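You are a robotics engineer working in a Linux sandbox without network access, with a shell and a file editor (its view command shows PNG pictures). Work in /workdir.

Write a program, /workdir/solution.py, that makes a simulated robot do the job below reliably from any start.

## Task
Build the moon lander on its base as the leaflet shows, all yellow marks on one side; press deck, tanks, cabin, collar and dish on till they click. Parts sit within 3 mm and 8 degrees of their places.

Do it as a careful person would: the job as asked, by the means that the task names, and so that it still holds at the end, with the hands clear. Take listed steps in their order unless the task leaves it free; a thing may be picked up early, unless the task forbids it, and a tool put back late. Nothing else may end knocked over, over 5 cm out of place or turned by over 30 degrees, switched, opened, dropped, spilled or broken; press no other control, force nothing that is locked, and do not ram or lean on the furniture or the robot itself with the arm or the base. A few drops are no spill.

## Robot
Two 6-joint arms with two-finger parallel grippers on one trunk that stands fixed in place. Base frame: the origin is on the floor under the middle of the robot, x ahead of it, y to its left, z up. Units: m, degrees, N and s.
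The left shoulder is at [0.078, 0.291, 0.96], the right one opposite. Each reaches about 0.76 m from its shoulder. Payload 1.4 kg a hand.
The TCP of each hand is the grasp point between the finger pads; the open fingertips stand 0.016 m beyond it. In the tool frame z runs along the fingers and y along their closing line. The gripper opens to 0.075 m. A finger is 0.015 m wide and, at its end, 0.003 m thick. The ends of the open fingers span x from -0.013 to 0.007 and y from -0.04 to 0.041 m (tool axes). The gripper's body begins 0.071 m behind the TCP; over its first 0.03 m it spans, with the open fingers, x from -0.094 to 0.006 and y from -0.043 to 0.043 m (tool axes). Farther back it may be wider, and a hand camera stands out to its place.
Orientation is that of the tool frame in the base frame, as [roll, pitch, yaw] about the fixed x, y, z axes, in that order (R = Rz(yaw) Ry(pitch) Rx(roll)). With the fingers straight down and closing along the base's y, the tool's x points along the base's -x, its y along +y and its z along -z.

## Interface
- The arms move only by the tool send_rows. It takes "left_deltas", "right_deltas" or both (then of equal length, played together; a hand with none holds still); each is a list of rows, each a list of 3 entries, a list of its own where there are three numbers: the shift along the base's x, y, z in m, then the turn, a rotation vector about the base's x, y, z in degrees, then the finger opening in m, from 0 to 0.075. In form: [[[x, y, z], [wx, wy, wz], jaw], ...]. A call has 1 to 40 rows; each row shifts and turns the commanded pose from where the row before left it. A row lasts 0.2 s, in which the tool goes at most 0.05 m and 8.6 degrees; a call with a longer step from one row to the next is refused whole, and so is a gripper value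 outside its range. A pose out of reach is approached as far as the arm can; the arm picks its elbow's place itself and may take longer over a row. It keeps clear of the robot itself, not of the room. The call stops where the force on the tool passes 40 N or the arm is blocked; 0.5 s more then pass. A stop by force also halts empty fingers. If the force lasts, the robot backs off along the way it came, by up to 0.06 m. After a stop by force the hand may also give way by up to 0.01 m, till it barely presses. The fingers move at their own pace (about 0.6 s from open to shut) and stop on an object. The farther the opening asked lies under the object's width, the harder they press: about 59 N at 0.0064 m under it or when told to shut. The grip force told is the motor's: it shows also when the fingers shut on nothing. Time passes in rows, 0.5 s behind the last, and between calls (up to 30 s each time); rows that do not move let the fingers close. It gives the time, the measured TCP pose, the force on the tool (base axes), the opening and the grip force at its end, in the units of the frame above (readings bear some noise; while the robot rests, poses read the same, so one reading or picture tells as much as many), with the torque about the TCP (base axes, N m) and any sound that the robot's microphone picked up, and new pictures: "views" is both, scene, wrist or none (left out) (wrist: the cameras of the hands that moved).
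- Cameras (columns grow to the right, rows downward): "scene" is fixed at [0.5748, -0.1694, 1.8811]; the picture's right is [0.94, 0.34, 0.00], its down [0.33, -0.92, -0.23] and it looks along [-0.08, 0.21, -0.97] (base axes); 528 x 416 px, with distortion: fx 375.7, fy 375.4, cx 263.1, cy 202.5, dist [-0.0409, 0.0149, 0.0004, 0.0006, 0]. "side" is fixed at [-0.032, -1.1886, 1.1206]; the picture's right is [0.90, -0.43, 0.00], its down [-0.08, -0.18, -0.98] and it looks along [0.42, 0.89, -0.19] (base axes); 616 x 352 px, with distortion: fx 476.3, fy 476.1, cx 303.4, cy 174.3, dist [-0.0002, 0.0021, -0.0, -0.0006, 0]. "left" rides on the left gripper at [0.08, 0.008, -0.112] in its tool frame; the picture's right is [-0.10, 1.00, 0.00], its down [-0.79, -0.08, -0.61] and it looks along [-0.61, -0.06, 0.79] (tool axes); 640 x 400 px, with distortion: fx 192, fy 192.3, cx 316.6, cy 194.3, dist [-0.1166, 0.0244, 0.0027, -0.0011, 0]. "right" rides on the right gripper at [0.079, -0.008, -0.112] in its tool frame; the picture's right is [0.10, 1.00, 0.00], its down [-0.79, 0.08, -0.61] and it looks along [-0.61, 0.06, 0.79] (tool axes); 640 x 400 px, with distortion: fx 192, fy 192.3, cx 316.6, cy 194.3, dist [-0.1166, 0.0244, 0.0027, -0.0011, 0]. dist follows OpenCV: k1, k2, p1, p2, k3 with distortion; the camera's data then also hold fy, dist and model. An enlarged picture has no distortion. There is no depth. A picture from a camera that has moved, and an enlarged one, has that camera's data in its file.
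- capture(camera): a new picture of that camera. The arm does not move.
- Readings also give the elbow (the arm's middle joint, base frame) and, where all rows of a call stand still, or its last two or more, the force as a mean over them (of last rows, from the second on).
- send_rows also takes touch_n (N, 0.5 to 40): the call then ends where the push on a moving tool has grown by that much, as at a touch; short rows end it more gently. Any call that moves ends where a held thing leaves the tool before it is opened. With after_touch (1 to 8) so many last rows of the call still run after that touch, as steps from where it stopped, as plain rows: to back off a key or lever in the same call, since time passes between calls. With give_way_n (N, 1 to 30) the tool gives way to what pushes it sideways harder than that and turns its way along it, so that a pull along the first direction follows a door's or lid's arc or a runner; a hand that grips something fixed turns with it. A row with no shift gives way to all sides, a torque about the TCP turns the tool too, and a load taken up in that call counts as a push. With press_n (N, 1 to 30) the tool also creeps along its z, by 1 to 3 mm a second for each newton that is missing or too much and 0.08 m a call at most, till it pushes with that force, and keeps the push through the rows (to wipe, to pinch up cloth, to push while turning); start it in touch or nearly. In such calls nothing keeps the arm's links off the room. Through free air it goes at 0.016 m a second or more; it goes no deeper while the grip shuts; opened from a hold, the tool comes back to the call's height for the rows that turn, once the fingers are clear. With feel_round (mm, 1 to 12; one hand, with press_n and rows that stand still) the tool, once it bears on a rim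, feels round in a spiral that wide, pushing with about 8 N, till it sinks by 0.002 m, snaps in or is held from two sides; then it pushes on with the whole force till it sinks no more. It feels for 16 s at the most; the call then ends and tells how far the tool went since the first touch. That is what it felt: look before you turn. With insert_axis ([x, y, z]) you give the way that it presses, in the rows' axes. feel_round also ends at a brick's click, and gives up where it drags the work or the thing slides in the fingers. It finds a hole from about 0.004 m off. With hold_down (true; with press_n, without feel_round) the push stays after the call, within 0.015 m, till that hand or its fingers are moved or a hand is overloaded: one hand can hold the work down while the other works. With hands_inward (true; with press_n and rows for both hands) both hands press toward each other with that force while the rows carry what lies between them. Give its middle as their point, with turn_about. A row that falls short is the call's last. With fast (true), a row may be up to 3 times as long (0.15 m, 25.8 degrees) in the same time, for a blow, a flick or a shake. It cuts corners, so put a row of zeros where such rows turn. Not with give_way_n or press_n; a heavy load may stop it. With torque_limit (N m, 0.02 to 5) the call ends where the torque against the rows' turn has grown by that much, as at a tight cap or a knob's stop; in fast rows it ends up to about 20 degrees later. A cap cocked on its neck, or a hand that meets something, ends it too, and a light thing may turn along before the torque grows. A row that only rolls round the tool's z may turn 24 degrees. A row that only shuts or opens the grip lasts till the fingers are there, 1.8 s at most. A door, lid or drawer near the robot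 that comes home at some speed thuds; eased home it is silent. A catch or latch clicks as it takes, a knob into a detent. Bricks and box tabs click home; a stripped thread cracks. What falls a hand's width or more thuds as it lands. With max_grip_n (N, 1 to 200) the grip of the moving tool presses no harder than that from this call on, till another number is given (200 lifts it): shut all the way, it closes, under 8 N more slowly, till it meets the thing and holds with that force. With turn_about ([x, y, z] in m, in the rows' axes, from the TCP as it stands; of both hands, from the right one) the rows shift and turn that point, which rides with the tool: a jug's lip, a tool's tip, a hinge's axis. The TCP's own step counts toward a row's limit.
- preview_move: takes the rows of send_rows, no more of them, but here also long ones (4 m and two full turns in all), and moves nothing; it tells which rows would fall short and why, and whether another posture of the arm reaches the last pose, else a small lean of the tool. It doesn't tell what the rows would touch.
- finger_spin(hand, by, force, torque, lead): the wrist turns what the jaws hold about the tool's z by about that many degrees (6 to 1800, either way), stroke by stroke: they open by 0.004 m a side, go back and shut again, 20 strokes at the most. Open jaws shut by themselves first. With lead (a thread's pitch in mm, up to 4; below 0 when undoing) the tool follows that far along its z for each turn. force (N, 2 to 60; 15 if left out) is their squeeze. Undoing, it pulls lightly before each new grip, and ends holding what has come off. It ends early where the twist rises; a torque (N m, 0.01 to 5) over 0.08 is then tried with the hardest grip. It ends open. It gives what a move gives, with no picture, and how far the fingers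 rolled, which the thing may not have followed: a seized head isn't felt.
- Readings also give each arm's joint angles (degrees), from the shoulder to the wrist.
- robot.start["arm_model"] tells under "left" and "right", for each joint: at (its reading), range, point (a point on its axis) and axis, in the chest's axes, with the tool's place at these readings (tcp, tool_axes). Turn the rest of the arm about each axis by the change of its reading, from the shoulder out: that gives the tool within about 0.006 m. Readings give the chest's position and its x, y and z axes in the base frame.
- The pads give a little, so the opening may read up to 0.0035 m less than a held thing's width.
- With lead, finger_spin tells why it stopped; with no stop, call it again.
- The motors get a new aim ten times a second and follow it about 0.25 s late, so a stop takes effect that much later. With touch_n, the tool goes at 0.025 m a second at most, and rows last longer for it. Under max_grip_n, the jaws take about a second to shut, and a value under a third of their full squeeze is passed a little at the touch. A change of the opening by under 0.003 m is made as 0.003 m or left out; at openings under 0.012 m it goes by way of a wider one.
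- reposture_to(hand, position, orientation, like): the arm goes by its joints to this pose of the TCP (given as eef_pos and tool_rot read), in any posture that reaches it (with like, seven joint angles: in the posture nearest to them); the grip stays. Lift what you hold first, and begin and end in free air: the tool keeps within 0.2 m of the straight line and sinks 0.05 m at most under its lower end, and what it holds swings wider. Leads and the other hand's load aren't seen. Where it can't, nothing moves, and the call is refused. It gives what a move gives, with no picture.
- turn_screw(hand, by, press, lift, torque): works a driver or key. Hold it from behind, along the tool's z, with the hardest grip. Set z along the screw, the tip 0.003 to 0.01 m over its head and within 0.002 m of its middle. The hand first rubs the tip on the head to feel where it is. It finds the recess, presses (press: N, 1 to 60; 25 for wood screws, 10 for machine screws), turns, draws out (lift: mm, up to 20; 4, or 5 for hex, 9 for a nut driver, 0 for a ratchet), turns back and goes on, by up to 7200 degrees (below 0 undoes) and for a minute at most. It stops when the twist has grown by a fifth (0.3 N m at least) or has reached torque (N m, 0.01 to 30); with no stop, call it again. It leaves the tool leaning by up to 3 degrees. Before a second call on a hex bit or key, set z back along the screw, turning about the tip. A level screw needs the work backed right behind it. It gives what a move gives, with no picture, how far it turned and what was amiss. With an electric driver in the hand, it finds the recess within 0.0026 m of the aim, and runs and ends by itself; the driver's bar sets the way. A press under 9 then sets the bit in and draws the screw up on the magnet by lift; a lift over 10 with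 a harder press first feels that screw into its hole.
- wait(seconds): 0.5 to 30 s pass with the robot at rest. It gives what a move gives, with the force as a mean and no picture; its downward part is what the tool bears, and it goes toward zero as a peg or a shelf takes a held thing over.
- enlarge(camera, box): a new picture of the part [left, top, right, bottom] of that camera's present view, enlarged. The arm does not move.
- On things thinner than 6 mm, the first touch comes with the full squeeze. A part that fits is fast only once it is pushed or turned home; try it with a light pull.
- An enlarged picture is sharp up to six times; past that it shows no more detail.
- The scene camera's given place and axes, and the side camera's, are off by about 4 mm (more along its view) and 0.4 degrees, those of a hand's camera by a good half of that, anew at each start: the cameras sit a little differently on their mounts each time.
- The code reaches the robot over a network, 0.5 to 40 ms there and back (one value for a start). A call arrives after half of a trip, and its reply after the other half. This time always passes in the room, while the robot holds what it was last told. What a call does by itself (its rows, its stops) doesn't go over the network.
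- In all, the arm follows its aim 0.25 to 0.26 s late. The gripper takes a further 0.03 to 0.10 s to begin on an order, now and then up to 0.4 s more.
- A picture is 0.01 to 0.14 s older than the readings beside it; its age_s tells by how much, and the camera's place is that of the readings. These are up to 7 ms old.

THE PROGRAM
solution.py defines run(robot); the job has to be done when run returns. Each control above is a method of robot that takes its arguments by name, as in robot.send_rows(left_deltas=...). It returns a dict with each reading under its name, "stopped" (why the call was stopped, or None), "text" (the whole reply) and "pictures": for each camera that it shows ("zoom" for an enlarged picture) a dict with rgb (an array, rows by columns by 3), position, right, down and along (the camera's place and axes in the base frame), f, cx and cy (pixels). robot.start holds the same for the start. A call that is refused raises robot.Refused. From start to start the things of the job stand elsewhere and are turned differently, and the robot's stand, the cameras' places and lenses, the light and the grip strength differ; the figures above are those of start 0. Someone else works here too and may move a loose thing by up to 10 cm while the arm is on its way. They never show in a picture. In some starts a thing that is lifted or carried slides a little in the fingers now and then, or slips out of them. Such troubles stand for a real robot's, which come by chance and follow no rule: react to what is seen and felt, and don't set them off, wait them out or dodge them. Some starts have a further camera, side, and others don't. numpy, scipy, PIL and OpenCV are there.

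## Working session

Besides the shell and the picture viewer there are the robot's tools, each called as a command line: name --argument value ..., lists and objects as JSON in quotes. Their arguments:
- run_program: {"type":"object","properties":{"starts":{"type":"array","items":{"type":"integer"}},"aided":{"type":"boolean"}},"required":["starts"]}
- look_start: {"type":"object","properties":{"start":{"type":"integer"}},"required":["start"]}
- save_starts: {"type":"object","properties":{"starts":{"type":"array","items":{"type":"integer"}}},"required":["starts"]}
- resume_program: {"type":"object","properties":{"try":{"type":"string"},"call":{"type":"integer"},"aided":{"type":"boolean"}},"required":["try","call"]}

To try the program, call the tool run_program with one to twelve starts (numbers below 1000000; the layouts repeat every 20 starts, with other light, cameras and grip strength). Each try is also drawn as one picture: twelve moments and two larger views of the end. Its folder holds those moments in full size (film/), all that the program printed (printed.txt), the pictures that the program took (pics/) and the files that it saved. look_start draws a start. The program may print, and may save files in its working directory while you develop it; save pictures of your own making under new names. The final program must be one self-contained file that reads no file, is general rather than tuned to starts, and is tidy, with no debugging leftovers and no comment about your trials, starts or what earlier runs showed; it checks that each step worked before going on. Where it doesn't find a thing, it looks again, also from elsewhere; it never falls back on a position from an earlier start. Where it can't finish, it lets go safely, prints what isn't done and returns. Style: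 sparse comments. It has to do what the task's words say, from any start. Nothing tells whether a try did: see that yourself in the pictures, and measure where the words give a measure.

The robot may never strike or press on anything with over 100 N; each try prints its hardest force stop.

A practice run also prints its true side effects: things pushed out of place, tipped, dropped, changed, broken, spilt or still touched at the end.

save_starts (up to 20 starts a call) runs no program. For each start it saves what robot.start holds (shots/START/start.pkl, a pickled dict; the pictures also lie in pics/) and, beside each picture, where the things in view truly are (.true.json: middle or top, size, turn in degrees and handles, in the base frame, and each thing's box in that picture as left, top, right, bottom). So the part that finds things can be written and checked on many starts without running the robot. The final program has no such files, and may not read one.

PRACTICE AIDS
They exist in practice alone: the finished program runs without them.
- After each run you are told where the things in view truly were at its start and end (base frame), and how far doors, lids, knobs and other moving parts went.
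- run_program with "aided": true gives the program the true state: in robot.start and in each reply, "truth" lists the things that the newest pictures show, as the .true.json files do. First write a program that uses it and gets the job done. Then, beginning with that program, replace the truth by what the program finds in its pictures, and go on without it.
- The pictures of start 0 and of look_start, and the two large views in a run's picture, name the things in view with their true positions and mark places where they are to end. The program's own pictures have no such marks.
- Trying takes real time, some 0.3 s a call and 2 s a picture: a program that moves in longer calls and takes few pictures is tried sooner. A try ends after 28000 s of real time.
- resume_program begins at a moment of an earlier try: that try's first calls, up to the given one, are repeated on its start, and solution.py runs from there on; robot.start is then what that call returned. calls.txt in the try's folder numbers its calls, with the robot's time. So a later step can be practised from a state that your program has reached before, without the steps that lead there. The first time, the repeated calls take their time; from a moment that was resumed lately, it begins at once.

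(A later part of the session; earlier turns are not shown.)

```bash
cd /workdir; cat src/f_world.py src/g_plan.py src/h_find.py
```

```text
# ---------------------------------------------------------------- the room

@dataclass(eq=False)
class Thing:
    """Something in the room. A part has a kind and, once it is fitted, the number of its seat."""
    shape: Shape
    T: np.ndarray
    kind: Kind = None
    seat: int = None

    @property
    def corners(self):
        return apply(self.T, self.shape.corners)

    @property
    def centre(self):
        return apply(self.T, self.shape.centre)


def box_thing(low, high, T=np.eye(4)):
    (x, y, _), (a, b, _) = np.add(high, low) / 2 / MM, np.subtract(high, low) / 2 / MM
    s = Shape(100.0)
    s.block("wood", a, b, low[2] / MM, high[2] / MM, x=x, y=y)
    return Thing(s.finish(), T)


def gaps(balls, radii, things, far):
    """The least gap between each set of balls and each thing, up to far."""
    sets, reach = balls.reshape(-1, len(radii), 3), radii[:, None] + far
    out = np.full((len(sets), len(things)), far)
    low, high = (sets - reach).min(1), (sets + reach).max(1)
    for k, thing in enumerate(things):
        corners = thing.corners
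        a, b = corners.min(0), corners.max(0)
        rows = np.flatnonzero(((low < b) & (high > a)).all(1))
        if len(rows):
            near = sets[rows]
            i, j = np.nonzero(((near > a - reach) & (near < b + reach)).all(2))
            np.minimum.at(out[:, k], rows[i], thing.shape.distance(apply(inv(thing.T), near[i, j])) - radii[j])
    return out.reshape(balls.shape[:-2] + (len(things),))


def crowding(T, opening, things, ways, least=0.0008, easy=0.006):
    """The cost of having the hand at each pose, and on its way there, among the things."""
    cost = np.zeros(len(T))
    for first in range(0, len(T), 150):
        some = slice(first, first + 150)
        balls = hand_at(T[some], opening[some])
        gap = gaps(balls[None] + ways[:, some, None], RADII, things, easy).min(0)
        cost[some] = np.where(gap < least, np.inf, 2 * (1 - gap / easy) ** 2).sum(1)
    return cost


class World:
    """What is known of the table: its fixtures, the parts, and what merely is in the way, as the robot's stand and the wall."""

    def __init__(self, mat, base=None, rack=None):
        self.mat, self.base, self.rack = mat, base, rack
        self.table = box_thing((-0.3, -1, -0.1), (1, 1, MAT.low[2]), mat.T)
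        self.room = [self.table, box_thing((-0.2, -0.39, 0.7), (0.16, 0.39, 0.875)),
                     box_thing((-1, 0.7, -0.1), (1, 0.9, 1), mat.T)]
        self.parts, self.clutter = [], []

    @property
    def fixtures(self):
        return [thing for thing in (self.mat, self.base, self.rack) if thing]

    def things(self, *but):
        return [t for t in self.fixtures + self.parts + self.clutter + self.room if t not in but]

    def loose(self, names=KINDS):
        return [part for part in self.parts if part.seat is None and part.kind.name in names]

    def fitted(self, names=KINDS):
        return [part for part in self.parts if part.seat is not None and part.kind.name in names]

    def carrier(self, kind):
        return self.base if kind.carrier == "base" else self.fitted([kind.carrier])[0]

    def seats(self, kind):
        """The poses of the free seats for a kind of part, by their numbers."""
        taken = [part.seat for part in self.fitted([kind.name])]
        return {k: self.carrier(kind).T @ T for k, T in enumerate(kind.seats) if k not in taken}

    def clearings(self, part, count=10):
        """Points of the mat, well apart, that have room for the part."""
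        span = norm((part.shape.corners - part.shape.centre) @ part.kind.rests[0][:2].T).max()
        inset = min(span + 0.004, 0.042)
        x, y = np.meshgrid(*(np.arange(inset - half, half - inset, 0.008) for half in MAT.high[:2]))
        points = apply(self.mat.T, np.stack([x, y, 0 * x], -1).reshape(-1, 3))
        room = np.full(len(points), span + 0.05)
        for thing in self.things(part, self.mat, *self.room):
            outline = cv2.convexHull(thing.corners[:, :2].astype(np.float32))
            near = np.flatnonzero(norm((points - thing.centre)[:, :2]) < thing.shape.radius + room)
            room[near] = np.minimum(room[near], [-cv2.pointPolygonTest(outline, p, True) for p in points[near, :2]])
        merit, chosen = np.where(room > span + 0.005, room - 0.03 * points[:, 0], -np.inf), []
        while len(chosen) < count and np.isfinite(merit.max()):
            chosen.append(points[merit.argmax()])
            merit[norm(points - chosen[-1]) < 0.085] = -np.inf
        return chosen


# ---------------------------------------------------------------- planning

HOVER = 0.035
SLACKS = ((0.007, 0.0), (0.004, 0.8), (0.0025, 2.5))
LETTING_GO = ((0.0035, 0.0), (0.0017, 1.5))
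SETTING_DOWN, HANDING_OVER = 4.0, 5.0


def awkward(q):
    """The cost of postures that come near the ends of the joints."""
    room = np.minimum(q - LOW, HIGH - q)
    cost = 2 * (np.maximum(1 - room / [10, 15, 20, 18, 55, 18], 0) ** 2).sum(-1)
    return np.where((room > 0).all(-1), cost, np.inf)


def access(arm, T, width, things, slacks, rise=HOVER, force=0.0):
    """The cost of bringing the tool down to each pose, and the opening with which to do it."""
    shape = T.shape[:-2]
    T, width = T.reshape(-1, 4, 4), np.broadcast_to(width, shape).ravel()
    q = arm.joints_for(T)
    reach = np.maximum(awkward(q), awkward(arm.joints_for(shifted(T, rise * EZ))))
    live = np.flatnonzero(np.isfinite(reach))
    if force and len(live):
        pressing = q[live] + windup(arm.side, q[live], T[live, :3, 3], -force * EZ)
        reach[live] = np.maximum(reach[live], awkward(pressing) / 2)
    cost, opening = np.full(len(T), np.inf), width.copy()
    for slack, extra in slacks:
        live = np.flatnonzero(reach + extra + 1.0 < cost)
        ways = np.linspace(0, rise, 3)[:, None, None] * np.tile(EZ, (len(live), 1))
        wide = np.minimum(width[live] + 2 * slack, WIDEST)
        new = reach[live] + extra + crowding(T[live], wide, things, ways)
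        better = new < cost[live]
        cost[live[better]], opening[live[better]] = new[better], wide[better]
    return cost.reshape(shape), opening.reshape(shape)


def backed(T, by=HOVER):
    return shifted(T, -by * T[..., :3, 2])


@functools.cache
def meeting_poses():
    """Poses in the air between the arms at which a part may change hands."""
    R = Rotation.random(2400, random_state=0).as_matrix()
    return frame(R, np.array([[0.36, 0, 0.98], [0.42, 0, 0.98], [0.42, 0, 1.04]])[np.arange(len(R)) % 3])


def meeting_costs(side, grip):
    """For each meeting pose, the cost for an arm of holding the part there and of backing away."""
    T = meeting_poses() @ grip.T
    balls = hand_at(T, WIDEST, SIDES == 0) - RADII[SIDES == 0, None]
    free = (balls[..., 2].min(1) > 0.9) & (balls[..., 0].min(1) > 0.18)
    cost = np.maximum(awkward(posture(side, T)), awkward(posture(side, backed(T))))
    return np.where(free, cost + (side * T[:, 1, 2] - 1) ** 2 / 2, np.inf).astype(np.float32)


def sharing_costs(kind, held, offered):
    """The cost of taking a part with each offered grip while the other hand holds it."""
    T, width = np.array([g.T for g in offered]), np.array([g.width for g in offered])
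    ways = -np.linspace(0, HOVER, 3)[:, None, None] * T[:, :3, 2]
    other = [Thing(shape, U) for shape, U in hand_shapes(held.T, held.width + 0.008)]
    return (crowding(T, width + 0.012, other, ways, 0.003, 0.012) / 2
            + crowding(T, width + 0.012, [Thing(kind.shape, np.eye(4))], ways))


@functools.cache
def meetings(kind):
    """The grips with which a hand can take the part in the air, and what is known of them beforehand."""
    spins = kind.spins[::max(kind.ways // 4, 1)]
    offered = [Grip(S @ g.T, g.width, g.cost, g.firm) for S in spins for g in kind.grips]
    costs = {side: np.array([meeting_costs(side, g) for g in offered]) for side in (-1, 1)}
    pairs = {side: np.array([(costs[side][k] + costs[-side]).min(1) for k in range(len(kind.grips))]) for side in costs}
    sharing = np.array([sharing_costs(kind, g, offered) for g in kind.grips])
    return offered, costs, {side: pairs[side] + sharing for side in pairs}


@dataclass
class Move:
    """One step for a part: the grip is in the axes of the part at its pose T."""
    verb: str
    cost: float
    arm: Arm = None
    T: np.ndarray = None
    grip: Grip = None
    opening: float = WIDEST
    seat: int = None


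class Plan:
    """The cheapest way to a seat from every grip, setting the part down or handing it over where needed."""

    def __init__(self, world, arms, part, failed):
        self.world, self.arms, self.part, self.kind, self.failed = world, arms, part, part.kind, failed
        self.things = world.things(part)
        self.grips = np.array([g.T for g in self.kind.grips])
        self.widths, self.costs, firm = np.array([(g.width, g.cost, g.firm) for g in self.kind.grips]).T
        self.numbers, seats = zip(*world.seats(self.kind).items())
        self.seats = np.array(seats)[:, None] @ self.kind.spins
        self.value = {}
        for arm in arms:
            self.value[arm] = np.full(len(firm), np.inf)
            self.value[arm][firm > 0] = self.fitting(arm, self.grips[firm > 0], self.widths[firm > 0])[0].min((0, 1))
        self.places, self.regrips, self.handing = [], None, False

    def blamed(self, verb, arm, T):
        """An extra cost for poses of the tool like those at which this step failed before."""
        cost = np.zeros(T.shape[:-2])
        for was, who, U in self.failed:
            if (was, who) == (verb, arm):
                cost += 2 * np.exp(-norm(T[..., :3, 3] - U[:3, 3]) / 0.03 - norm(norm(T[..., :3, :3] - U[:3, :3])) / 0.6)
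        return cost

    def fitting(self, arm, grips, widths):
        T = self.seats[:, :, None] @ grips
        cost, opening = access(arm, T, widths, self.things, LETTING_GO, self.kind.peg + 0.025, 28 * self.kind.clicks)
        live = np.isfinite(cost)
        eyes, mouths = apply(T[live], arm.mount[:3, 3][None]), np.broadcast_to(self.seats[:, :, None], T.shape)[live][:, None, :3, 3]
        sights = mouths + (eyes - mouths) * np.linspace(0.12, 1, 16)[:, None] + (self.kind.peg + 0.002) * EZ
        cost[live] += 5 * (gaps(sights, np.zeros(16), self.things, 0.002) < 0.002).any(1)
        return cost + self.blamed("fit", arm, T), opening

    def reaching(self, arm, places, grips, widths):
        """Costs and openings by place, spin and grip for a part that lies in each place."""
        held = self.kind.spins[:, None] @ grips
        cost = np.full((len(places),) + held.shape[:2], np.inf)
        opening = cost.copy()
        for rest in np.unique(places[:, 2].round(4), axis=0):
            same = np.flatnonzero((places[:, 2].round(4) == rest).all(1))
            T, width = (places[same[0]] @ held).reshape(-1, 4, 4), np.tile(widths, len(held))
            ways = np.linspace(0, HOVER, 3)[:, None, None] * np.tile(EZ, (len(T), 1))
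            own = crowding(T, np.minimum(width + 0.008, WIDEST), [Thing(self.kind.shape, places[same[0]])], ways, easy=0.003)
            low = (hand_at(T, width)[..., 2] - RADII).min(1) - self.world.table.corners[:, 2].max()
            k = np.flatnonzero(np.isfinite(own) & (low > 0) & (T[:, 2, 2] < -0.3))
            found, wide = access(arm, places[same, None] @ held.reshape(-1, 4, 4)[k], width[k], self.things, SLACKS)
            index = (same[:, None],) + np.unravel_index(k, held.shape[:2])
            cost[index], opening[index] = found + own[k] + 2 * T[k, 2, 1] ** 2, wide
        return cost, opening

    def widen(self):
        """Adds the next sort of detour; tells whether there was one left."""
        if self.regrips is None:
            for point, yaw in itertools.product(self.world.clearings(self.part), range(0, 360, 360 if self.kind.round else 15)):
                R = turn(EZ, yaw) @ self.kind.rests[0]
                foot = np.r_[(R @ self.kind.shape.centre)[:2], (self.kind.shape.corners @ R[2]).min()]
                self.places.append(frame(R, point - foot))
            self.places = np.array(self.places).reshape(-1, 4, 4)
            self.regrips = {arm: self.reaching(arm, self.places, self.grips, self.widths)[0].min(1) for arm in self.arms}
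        elif not self.handing:
            self.handing = True
        else:
            return False
        for _ in range(4):
            self.onward = np.min([(self.regrips[arm] + self.costs + self.value[arm]).min(1) for arm in self.arms], 0)
            for arm, other in (self.arms, self.arms[::-1]):
                down = (self.regrips[arm] + self.onward[:, None]).min(0, initial=np.inf) + SETTING_DOWN
                self.value[arm] = np.minimum(self.value[arm], down)
                if self.handing:
                    over = meetings(self.kind)[2][arm.side] + self.taken(other)
                    self.value[arm] = np.minimum(self.value[arm], over.min(1) + HANDING_OVER)
        return True

    def taken(self, arm):
        return np.resize(self.value[arm] + self.costs, len(meetings(self.kind)[0]))

    def picks(self):
        T = self.part.T
        for arm in self.arms:
            cost, opening = (v[0] for v in self.reaching(arm, T[None], self.grips, self.widths))
            cost += self.costs + self.value[arm] + self.blamed("pick", arm, T @ self.kind.spins[:, None] @ self.grips)
            spin, k = np.unravel_index(cost.argmin(), cost.shape)
            yield Move("pick", cost.min(), arm, T @ self.kind.spins[spin], self.kind.grips[k], opening[spin, k])

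    def onwards(self, arm):
        grip = arm.grip
        if grip.firm:
            cost, opening = (v[..., 0] for v in self.fitting(arm, grip.T[None], [grip.width]))
            k = np.unravel_index(cost.argmin(), cost.shape)
            yield Move("fit", cost[k], arm, self.seats[k], grip, opening[k], self.numbers[k[0]])
        if len(self.places):
            cost, opening = (v[..., 0] for v in self.reaching(arm, self.places, grip.T[None], [grip.width]))
            cost += self.onward[:, None] + SETTING_DOWN
            k = np.unravel_index(cost.argmin(), cost.shape)
            yield Move("set down", cost[k], arm, self.places[k[0]] @ self.kind.spins[k[1]], grip, opening[k])
        if self.handing:
            other = self.arms[self.arms[0] is arm]
            offered, costs, _ = meetings(self.kind)
            cost = costs[other.side] + meeting_costs(arm.side, grip)
            cost = cost + (sharing_costs(self.kind, grip, offered) + self.taken(other) + HANDING_OVER)[:, None]
            k, at = np.unravel_index(cost.argmin(), cost.shape)
            yield Move("hand over", cost[k, at], other, meeting_poses()[at], offered[k], offered[k].width + 0.012)

    def next_move(self, holder=None):
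        while True:
            moves = self.onwards(holder) if holder else self.picks()
            best = min(moves, key=lambda move: move.cost, default=Move("", np.inf))
            enough = 3 + SETTING_DOWN * (1 + (self.regrips is not None)) + 3 * (holder is None)
            if best.cost < enough or not self.widen():
                return best if np.isfinite(best.cost) else None


# ---------------------------------------------------------------- finding things from above

GRAIN = 0.6 * MM
SURVEYED = np.array([[-0.23, -0.58], [0.31, 0.58]])


def largest(mask):
    count, labels, stats, _ = cv2.connectedComponentsWithStats(mask.astype(np.uint8))
    return labels == (1 + stats[1:, 4].argmax() if count > 1 else -1)


def find_mat(view):
    """The pose of the mat, from its colour; its length tells how far away it lies."""
    r, g, b = view.blurred(1.0).transpose(2, 0, 1)
    teal = ((g - r > 0.2) & (b - r > 0.15) & (b - g < 0.22)).astype(np.uint8)
    rows, columns = np.nonzero(largest(cv2.morphologyEx(teal, cv2.MORPH_OPEN, np.ones((3, 3)))))
    if len(rows) < 2000:
        raise Hitch("the mat is not in view")
    eye = view.T[:3, 3]
    points = view.on_plane(np.c_[columns, rows], eye[2] - 1) - eye
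    middle, sides, yaw = cv2.minAreaRect((points[:, :2] / MM).astype(np.float32))
    yaw = (yaw + 90 * (sides[0] > sides[1]) + 90) % 180 - 90
    T = frame(turn(EZ, yaw), eye + np.r_[middle, -1000] * 2 * MAT.high[1] / max(sides))
    return fit([Sight(view, MAT)], T, spread([8, 8, 15], 1.5)[:, [0, 1, 2, 5]]).T


def overview(robot, wide, mat):
    """A sharp picture of the mat and its surroundings as from straight above, pieced together from close views."""
    (x0, y0), (x1, y1) = SURVEYED
    size = np.array([y1 - y0, x1 - x0]) // GRAIN
    x, y, height = apply(inv(mat), wide.T[:3, 3])
    picture = dict(rgb=np.zeros((int(size[1]), int(size[0]), 3), np.uint8), position=wide.T[:3, 3], f=height / GRAIN,
                   right=-mat[:3, 1], down=-mat[:3, 0], along=-mat[:3, 2], cx=(y1 - y) / GRAIN, cy=(x1 - x) / GRAIN)
    whole, done = View(picture), np.zeros(picture["rgb"].shape[:2], np.uint8)
    grid = np.stack(np.meshgrid(np.linspace(x0 + 0.01, x1 - 0.01, 30), np.linspace(y0 + 0.01, y1 - 0.01, 60), [0]), -1)
    wanted = wide.pixels(apply(mat, grid.reshape(-1, 3)))
    wanted, tile = wanted[wide.inside(wanted, 1)], np.round(wide.size / 4.6)
    while len(wanted):
        row = wanted[wanted[:, 1] < wanted[:, 1].min() + tile[1] - 10]
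        corner = np.floor([row[:, 0].min() - 5, row[:, 1].min() - 5]).clip(0, wide.size - tile)
        last = np.where(corner + tile < wide.size, corner + tile - 4, wide.size)
        wanted = wanted[(wanted >= last).any(1) | (wanted < corner).any(1)]
        close = View(robot("enlarge", camera="scene", box=[int(v) for v in np.r_[corner, corner + tile]])["pictures"]["zoom"])
        (left, top), (right, bottom) = corner.astype(int), (corner + tile).astype(int)
        exposed = cv2.convertScaleAbs(close.rgb, alpha=wide.rgb[top:bottom, left:right].mean() / close.rgb.mean())
        warp = whole.matrix @ whole.T[:3, :3].T @ close.given[:3, :3] @ np.linalg.inv(close.matrix)
        inner = cv2.distanceTransform(np.pad(np.ones(close.size[::-1] - 2, np.uint8), 1), cv2.DIST_C, 3).clip(0, 255)
        inner, rgb = (cv2.warpPerspective(image, warp, whole.size.tolist()) for image in (inner.astype(np.uint8), exposed))
        whole.rgb[inner > done], done = rgb[inner > done], np.maximum(inner, done)
    return whole
```

```bash
cd /workdir; cat src/i_work.py src/j_job.py
```

```text
# ---------------------------------------------------------------- moving and looking

def raised(T, by):
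    return shifted(T, by * EZ)


class Handling:
    """Moves the arms among the things, and measures with their cameras."""

    def __init__(self, robot):
        self.robot, self.world = Controls(robot), None
        self.arms = [Arm(self.robot, name) for name in HANDS]

    def other(self, arm):
        return self.arms[self.arms[0] is arm]

    def carried(self):
        for arm in self.arms:
            if arm.part:
                arm.part.T = arm.load

    def route(self, arm, q, jaw):
        """Postures that lead to q, with the least detour that keeps clear of everything."""
        self.carried()
        things = self.world.things(arm.part) + [Thing(*item) for item in self.other(arm).shapes()]
        balls, radii = hand_at(np.eye(4), jaw)[::2], RADII[::2]
        balls, radii = np.vstack([balls, BALLS[SIDES == 0]]), np.r_[radii, RADII[SIDES == 0]]
        if arm.part:
            points = apply(inv(arm.grip.T), arm.part.shape.points[arm.part.shape.lot < 80 / len(arm.part.shape.lot)])
            balls, radii = np.vstack([balls, points]), np.r_[radii, np.zeros(len(points))]
        detours = [np.array([-out, -up, 0, 0, 0, 0.0]) for out in (0, 20) for up in (0, 4, 8, 14, 22, 32)]
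        best = -np.inf, None
        for first, last in sorted(itertools.product(detours, detours), key=lambda pair: abs(np.array(pair)).sum()):
            corners = [arm.links, arm.links + first, q + last, q]
            path = np.vstack([corners[:1]] + [np.linspace(a, b, int((abs(b - a) / [4.5, 2.8, 4, 7, 7, 8]).max()) + 2)[1:]
                                              for a, b in zip(corners, corners[1:]) if (a != b).any()])
            at = apply(arm.pose_at(path), balls)
            gap = gaps(at, radii, things, 0.03).min(1)
            need = [0.7 * gap[k] + 0.25 * norm(at - at[k]).min(1) for k in (0, -1)]
            spare = (gap - np.minimum(np.min(need, 0), 0.028)).min()
            if spare > best[0]:
                best = spare, path[1:]
            if spare > -0.001:
                break
        log("  route", arm.name, "spare", round(best[0] / MM, 1), "rows", len(best[1]), first[:2], last[:2])  #DEV
        if best[0] < -0.022:
            raise Hitch(f"the {arm.name} arm finds no free way")
        return best[1]

    def park(self, arm):
        if abs(arm.q - PARK).max() > 5:
            arm.trim = np.eye(4)
            arm.follow(self.route(arm, PARK, arm.width), hold=0)

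    def travel(self, arm, T, jaw=None, alone=True):
        if alone:
            self.park(self.other(arm))
        arm.trim = np.eye(4)
        q = arm.joints_for(T)
        if not np.isfinite(q).all():
            raise Hitch(f"the {arm.name} arm cannot reach")
        arm.follow(self.route(arm, q, arm.width if jaw is None else jaw), jaw)

    def blockers(self, arm, *but):
        """What may hide something from an arm's camera, apart from its own hand."""
        things = [self.world.base, self.world.rack] + self.world.parts
        return ([(t.shape, t.T, 0.0 if t.seat is not None or not t.kind else 0.001) for t in things
                 if t and t not in but and t is not arm.part]
                + [(shape, T, 0.001) for shape, T in self.other(arm).shapes()])

    def locate(self, arm, marks, root=None, least=0.25):
        """Finds where the arm's camera is; marks pairs its views with things whose places are known."""
        self.carried()
        prior, own, sights = arm.pose @ arm.mount, arm.camera_spread(), []
        for view, things in marks:
            view = copy.copy(view)
            if arm.part:
                view.riders = view.riders + [(arm.part.shape, inv(prior) @ arm.load, 0.001)]
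            sights += [Sight(view, t.shape, self.blockers(arm, t), t.T) for t in things]
        for scale in (1, 2.5):
            found = fit(sights, prior, scale * (own if root is None else root))
            if found.score > least:
                arm.learn(found.T, 4 * found.cov if root is None else spread(50, 20) ** 2)
                for view, _ in marks:
                    view.T = found.T
                return found.T
        raise Hitch(f"the {arm.name} camera does not show what it should")

    def orient(self, arm):
        return self.locate(arm, [(arm.picture(), self.world.fixtures + self.world.fitted(["deck"]))])

    def calibrate(self, arm):
        """Finds how the camera sits on the hand, by the fingers."""
        tips = np.array([[0, y * arm.width / 2, z] for y in (-1, 1) for z in (0.016, -0.02)])
        view = arm.picture(apply(arm.pose, tips), 0.012)
        view.riders = []
        sights = [Sight(view, shape, [], T) for shape, T in hand_shapes(np.eye(4), arm.width)[:2]]
        found = fit(sights, arm.mount, spread(2.5, 0)[:, :3])
        if found.score > 0.35:
            arm.mount = found.T
        self.orient(arm)

    def inspect(self, arm, part, shift=3.0, degrees=4.0):
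        """Measures a part that lies free."""
        view = arm.picture(part.corners, 0.004 * shift)
        level = angle(part.T[:3, 2], EZ) < 3 and part.kind.name != "leg"
        root = hinged(part.T, frame(p=part.centre), [shift, shift, 1 if level else 2],
                      [1 if level else degrees] * 2 + [degrees])
        found = fit([Sight(view, part.shape, self.blockers(arm, part))], part.T, root)
        if found.score < 0.3:
            raise Hitch(f"the {part.kind.name} is not where it was")
        part.T = found.T

    def measure_load(self, arm, view=None, scale=1.0):
        """Measures how the part sits in the fingers."""
        self.carried()
        part = arm.part
        view = view or arm.picture(part.corners, 0.008)
        for wider in (scale, 3):
            root = hinged(part.T, arm.pose @ frame(p=PAD), np.multiply([1.5, 0.8, 1.5], wider), np.multiply([2.5, 4, 2.5], wider))
            found = fit([Sight(view, part.shape, self.blockers(arm))], part.T, root)
            if found.count < 25:
                return
            if found.score > 0.3:
                part.T, arm.grip = found.T, Grip(inv(found.T) @ arm.pose, arm.grip.width, 0.0, arm.grip.firm)
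                return
        raise Hitch(f"the {part.kind.name} is not seen in the hand")

    def close(self, arm, part, grip):
        arm.set_jaw(0)
        log("  closed on", round(arm.width / MM, 1), "of", round(grip.width / MM, 1))  #DEV
        if not max(grip.width - 0.0045, 0.0007) < arm.width < grip.width + 0.003:
            raise Hitch(f"the fingers missed the {part.kind.name}")
        held = inv(arm.pose) @ part.T
        planned = inv(grip.T)
        held = frame(swing(held[:3, :3] @ planned[1, :3], EY)) @ held
        held = shifted(held, -apply(held @ grip.T, PAD)[1] * EY)
        arm.part, arm.grip = part, Grip(inv(held), grip.width, 0.0, grip.firm)

    def let_go(self, arm, opening):
        self.carried()
        arm.send([arm.rest()] * 2)
        arm.set_jaw(opening)
        arm.part = arm.grip = None

    def lift(self, arm, by=HOVER):
        arm.follow(arm.straight(raised(arm.pose, by)), hold=1)


# ---------------------------------------------------------------- the steps of a plan

class Steps(Handling):

    def pick(self, part, move):
        arm, grip = move.arm, move.grip
        part.T = move.T
        self.travel(arm, raised(part.T @ grip.T, HOVER), move.opening)
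        self.orient(arm)
        self.inspect(arm, part)
        goal = part.T @ grip.T
        if norm(between(arm.pose, goal)[:2]) > 0.003:
            arm.follow(arm.straight(raised(goal, HOVER - 0.005)), hold=1)
        arm.follow(arm.straight(raised(goal, 0.004), 0.007))
        self.inspect(arm, part, 1.5, 2.0)
        arm.settle(part.T @ grip.T, 0.002)
        self.close(arm, part, grip)
        self.lift(arm)
        self.measure_load(arm)

    def set_down(self, part, move):
        arm = move.arm
        self.travel(arm, raised(move.T @ arm.grip.T, HOVER))
        self.orient(arm)
        self.measure_load(arm)
        goal = move.T @ arm.grip.T
        arm.follow(arm.straight(raised(goal, 0.004), 0.007))
        self.sink(arm, apply(arm.load, part.shape.corners)[:, 2].min() - self.world.mat.T[2, 3] + 0.002)
        self.let_go(arm, move.opening)
        part.T = shifted(move.T, between(move.T, part.T)[:3] * [1, 1, 0])
        self.lift(arm)

    def sink(self, arm, by):
        """Lowers the hand by the shoulder alone, so that the wrist stays as it is."""
        step = -by / leverage(arm.side, arm.links, arm.pose[:3, 3])[2, 1] * np.eye(6)[1]
        arm.follow(arm.links + step * np.linspace(0, 1, int(abs(by) / 0.003) + 2)[1:, None])

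    def hand_over(self, part, move):
        taker, giver, grip = move.arm, self.other(move.arm), move.grip
        self.travel(giver, move.T @ giver.grip.T)
        self.measure_load(giver)
        self.travel(taker, backed(part.T @ grip.T), move.opening, alone=False)
        marks = [part] + [Thing(*item) for item in giver.shapes()[:2]]
        for back, shift in ((0.014, 5.0), (0.0, 1.5), (0.0, 1.0)):
            view = taker.picture(part.corners, 0.004 * shift + 0.004)
            self.locate(taker, [(view, marks[:1])], hinged(view.T, frame(p=part.centre), shift, 0.7 * shift))
            goal = backed(part.T @ grip.T, back)
            if norm(between(taker.pose, goal)[:3]) > 0.005:
                taker.follow(taker.straight(goal, 0.006))
            taker.settle(goal, 0.0012)
        self.close(taker, part, grip)
        giver.part = None
        self.let_go(giver, giver.grip.width + 0.008)
        giver.follow(giver.straight(backed(giver.pose)), hold=0)
        self.park(giver)
        self.measure_load(taker)

    def study(self, arm, seat):
        """Measures seat and part in one picture; gives the part's pose in the axes of the seat."""
        self.carried()
        part, carrier = arm.part, self.world.carrier(arm.part.kind)
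        socket = apply(part.T, part.shape.corners[norm(part.shape.corners[:, :2]) < 0.07])
        view = arm.picture(np.vstack([socket, seat[:3, 3]]), 0.016)
        below = [self.world.carrier(carrier.kind)] if carrier.kind and carrier.kind.round else []
        marks = [(view, [carrier] + below)]
        if not carrier.kind:
            marks.append((arm.picture(), self.world.fixtures))
        self.locate(arm, marks)
        self.measure_load(arm, view, 0.6)
        found = inv(seat) @ part.T
        log("  STUDY", np.round(found[:3, 3] / MM, 2), np.round(np.degrees(rotvec(found[:3, :3])), 1), "F", arm.force)  #DEV
        return found

    def align(self, arm, seat, aside):
        """Brings the socket to where lowering the shoulder takes it onto the peg, or a little aside."""
        kind = arm.part.kind
        top = apply(seat, kind.peg * EZ) + aside
        for attempt in range(14):
            found = self.study(arm, seat)
            mouth = arm.load[:3, 3]
            J = leverage(arm.side, arm.links, mouth)[:3, :3]
            slant = J[:, 1] / J[2, 1]
            height = mouth[2] - top[2]
            miss = (mouth - top - (height + 0.0007) * slant)[:2]
            turned = np.degrees(norm(rotvec(found[:3, :3])[:2 if kind.round else 3]))
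            log("  miss", np.round(miss / MM, 2), "height", round(height / MM, 1), "turned", round(turned, 1))  #DEV
            if norm(miss) < (0.8 + 0.06 * attempt) * MM and turned < 2 + 0.15 * attempt and height < 0.012:
                break
            goal = shifted(seat, top - seat[:3, 3] + 0.007 * slant) @ arm.grip.T
            if height > 0.016 or turned > 1.8 + 0.15 * attempt:
                arm.follow(arm.straight(raised(goal, 0.002), 0.006))
                continue
            flat = J[:2] - np.outer(slant[:2], J[2])
            step = np.zeros(6)
            step[[0, 2]] = np.linalg.solve(flat[:, [0, 2]], -miss)
            step[:3] *= norm(flat.T) * abs(step[:3]) > 0.0004
            after = height + J[2] @ step[:3]
            if not 0.0025 < after < 0.011:
                step[1] = (0.007 - after) / J[2, 1]
            arm.follow([arm.links + step])
        return height

    def engage(self, arm, seat):
        """Lowers the socket onto its peg. It is aimed short, as the wrist lets it slide on till it drops in."""
        kind = arm.part.kind
        slide = sliding(arm.side, arm.links, arm.load[:3, 3])
        for extra in (0, 1.2, -1.2, 0, 2.2, -2.2):
            by = self.align(arm, seat, -(2.8 * slide + extra * unit(slide)) * MM) + min(kind.peg, 0.008)
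            for step in range(4):
                if step % 2 and above < 0.0022 and norm(aside) < 0.002:
                    self.push(arm, seat, (6,))
                else:
                    self.sink(arm, by)
                found = self.study(arm, seat)
                aside, above = seat[:3, :2] @ found[:2, 3], found[2, 3] - kind.peg
                log("  NOTE sunk", step, "along", round(aside @ unit(slide) / MM, 1), "across", round(np.cross(aside, unit(slide))[2] / MM, 1), "above", round(above / MM, 1), "slide", round(norm(slide), 2))  #DEV
                if above < -0.0015 and norm(aside) < (0.006 if kind.name == "bell" else 0.0027):
                    return found
                coming = np.clip(aside @ unit(slide), -0.007 * norm(slide), 0) * unit(slide)
                if norm(aside - coming) > 0.0018 + max(above - 0.001, 0) * 0.5:
                    break
                by = max(above, 0) + 0.007
            self.sink(arm, min(above, 0) - 0.012)
        raise Hitch(f"the {kind.name} does not find its peg")

    def push(self, arm, seat, forces):
        """Aims the part at its seat, and then past it with each force in turn, till it clicks."""
        mouth, clicks = apply(inv(arm.pose), arm.load[:3, 3]), self.robot.clicks
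        q = arm.trimmed(shifted(arm.load, seat[:3, 3] - arm.load[:3, 3]) @ arm.grip.T, mouth, 180)
        lead = q + arm.drag.mean(0) + np.ptp(arm.drag, axis=0) / 2 * np.eye(6)[1]
        past = windup(arm.side, q, seat[:3, 3], -EZ)
        aims, reached = list(np.linspace(arm.aim, lead, 4)[1:]), 0
        for force in forces:
            aims += [lead + f * past for f in [*np.arange(reached, force, 2.5), force, force]]
            try:
                arm.send(aims)
            except Stop:
                return
            log("  pushed", force, "F", arm.force)  #DEV
            aims, reached = [], force
            if self.robot.clicks > clicks:
                break
        arm.send([lead + f * past for f in np.linspace(reached, 1, int(reached / 6) + 2)[1:]])

    def fit(self, part, move):
        arm, kind, seat = move.arm, part.kind, move.T
        self.travel(arm, raised(seat, kind.peg + 0.025) @ arm.grip.T)
        self.orient(arm)
        clicks = self.robot.clicks
        if self.engage(arm, seat)[2, 3] > 0.014:
            arm.follow(arm.straight(raised(seat, 0.004) @ arm.grip.T, 0.004))
            self.study(arm, seat)
        for attempt in range(3):
            self.push(arm, seat, (13, 19, 25, 31) if kind.clicks else (4 + 4 * attempt,))
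            height = self.study(arm, seat)[2, 3]
            if self.robot.clicks > clicks if kind.clicks else height < 0.0013:
                break
        else:
            raise Hitch(f"the {kind.name} does not go home")
        self.let_go(arm, move.opening)
        part.T, part.seat = seat, move.seat
        self.lift(arm)
        view = arm.picture(part.corners, 0.012)
        found = fit([Sight(view, part.shape, self.blockers(arm, part))], seat, spread(1.5, 2))


# ---------------------------------------------------------------- the job

SEARCH_ORDER = ("deck", "cabin", "wing", "bell", "dish", "orange tank", "white tank", "rover", "collar", "leg")


class Job(Steps):
    """Works through the leaflet, and gets over what goes wrong."""

    def __init__(self, robot):
        super().__init__(robot)
        self.plan, self.failed, self.moves = None, [], 0

    @property
    def holder(self):
        return next((arm for arm in self.arms if arm.part), None)

    def survey(self):
        """Finds the loose parts from above; the first time, the fixtures too."""
        wide = take_picture(self.robot, "scene", None)
        world = self.world or World(Thing(MAT, find_mat(wide)))
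        whole = overview(self.robot, wide, world.mat.T)
        whole.T = fit([Sight(whole, MAT, [], world.mat.T)], whole.T, spread(6, 0.4)).T
        if not self.world:
            scan = Scan(whole, world, world.fixtures)
            scan.leaflet()
            found = [scan.find(kind, 1) for kind in FIXTURES]
            if not all(found):
                raise Hitch("the base and the rack are not both in view")
            world.base, world.rack = (Thing(thing.shape, thing.T) for thing, in found)
        scan = Scan(whole, world, world.fixtures + world.fitted())
        world.clutter = scan.leaflet()
        world.parts = world.fitted() + [arm.part for arm in self.arms if arm.part]
        for name in SEARCH_ORDER:
            world.parts += scan.find(KINDS[name], len(KINDS[name].seats) - sum(p.kind.name == name for p in world.parts))
        self.world, self.plan = world, None
        log_survey(whole, world)  #DEV

    def look_around(self):
        for arm in self.arms:
            self.park(arm)
        self.survey()

    def begin(self):
        for arm in self.arms:
            arm.resume()
            arm.follow([PARK], 0.05, hold=0)
        self.survey()
        for arm in self.arms:
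            above = apply(self.world.mat.T, np.array([-0.03, -0.16 * arm.side, 0.13]))
            self.travel(arm, frame(leaning(turn(EZ, 15 * arm.side) @ EY, -EZ, 20), above), 0.05)
            self.calibrate(arm)

    def next_move(self, names):
        """Goes on with the part in hand, or else with the uppermost part of the step that can be got at."""
        holder = self.holder
        if holder:
            if not self.plan or self.plan.part is not holder.part:
                self.plan = Plan(self.world, self.arms, holder.part, self.failed)
            move = self.plan.next_move(holder)
            if not move:
                raise Hitch(f"there is no way on with the {holder.part.kind.name}")
            return move
        if self.plan and self.plan.part.seat is None:
            move = self.plan.next_move()
            if move:
                return move
        for part in sorted(self.world.loose(names), key=lambda part: -part.centre[2]):
            self.plan = Plan(self.world, self.arms, part, self.failed)
            move = self.plan.next_move()
            if move:
                return move
        raise Hitch(f"no {' or '.join(names)} can be got at")

    def advance(self, names):
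        move = self.next_move(names)
        part = self.plan.part
        log("==", part.kind.name, move.verb, move.arm.name, round(move.cost, 1), "q", np.round(move.arm.joints_for(move.T @ move.grip.T)), "grip", np.round(move.grip.T[:3, 3] / MM), np.round(move.grip.T[:3, 2], 1), np.round(move.grip.T[:3, 1], 1), "call", self.robot.calls)  #DEV
        try:
            getattr(self, move.verb.replace(" ", "_"))(part, move)
        except Hitch:
            self.failed.append((move.verb, move.arm, move.T @ move.grip.T))
            raise

    def recover(self):
        """Gets the hands clear, and finds out what they hold and where everything lies."""
        for arm in self.arms:
            if arm.part and arm.width < max(arm.grip.width - 0.0045, 0.0007):
                arm.part = arm.grip = None
            if not arm.part and arm.jaw < arm.width + 0.002:
                arm.set_jaw(arm.width + 0.008)
            if abs(arm.q - PARK).max() > 5:
                with contextlib.suppress(Hitch):
                    self.lift(arm)
        if self.holder:
            try:
                return self.measure_load(self.holder)
            except Hitch:
                pass
        self.look_around()

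    def build(self):
        for names in STEPS:
            while len(self.world.fitted(names)) < sum(len(KINDS[name].seats) for name in names):
                checkpoint(self)  #DEV
                self.moves += 1
                if self.moves > 150:
                    raise Hitch("too many attempts")
                try:
                    self.advance(names)
                except Hitch as hitch:
                    print("Trying again:", hitch)
                    log_hitch(self)  #DEV
                    self.recover()
        for arm in self.arms:
            self.park(arm)


def run(robot):
    job = Job(robot)
    job.begin()
    job.build()
```

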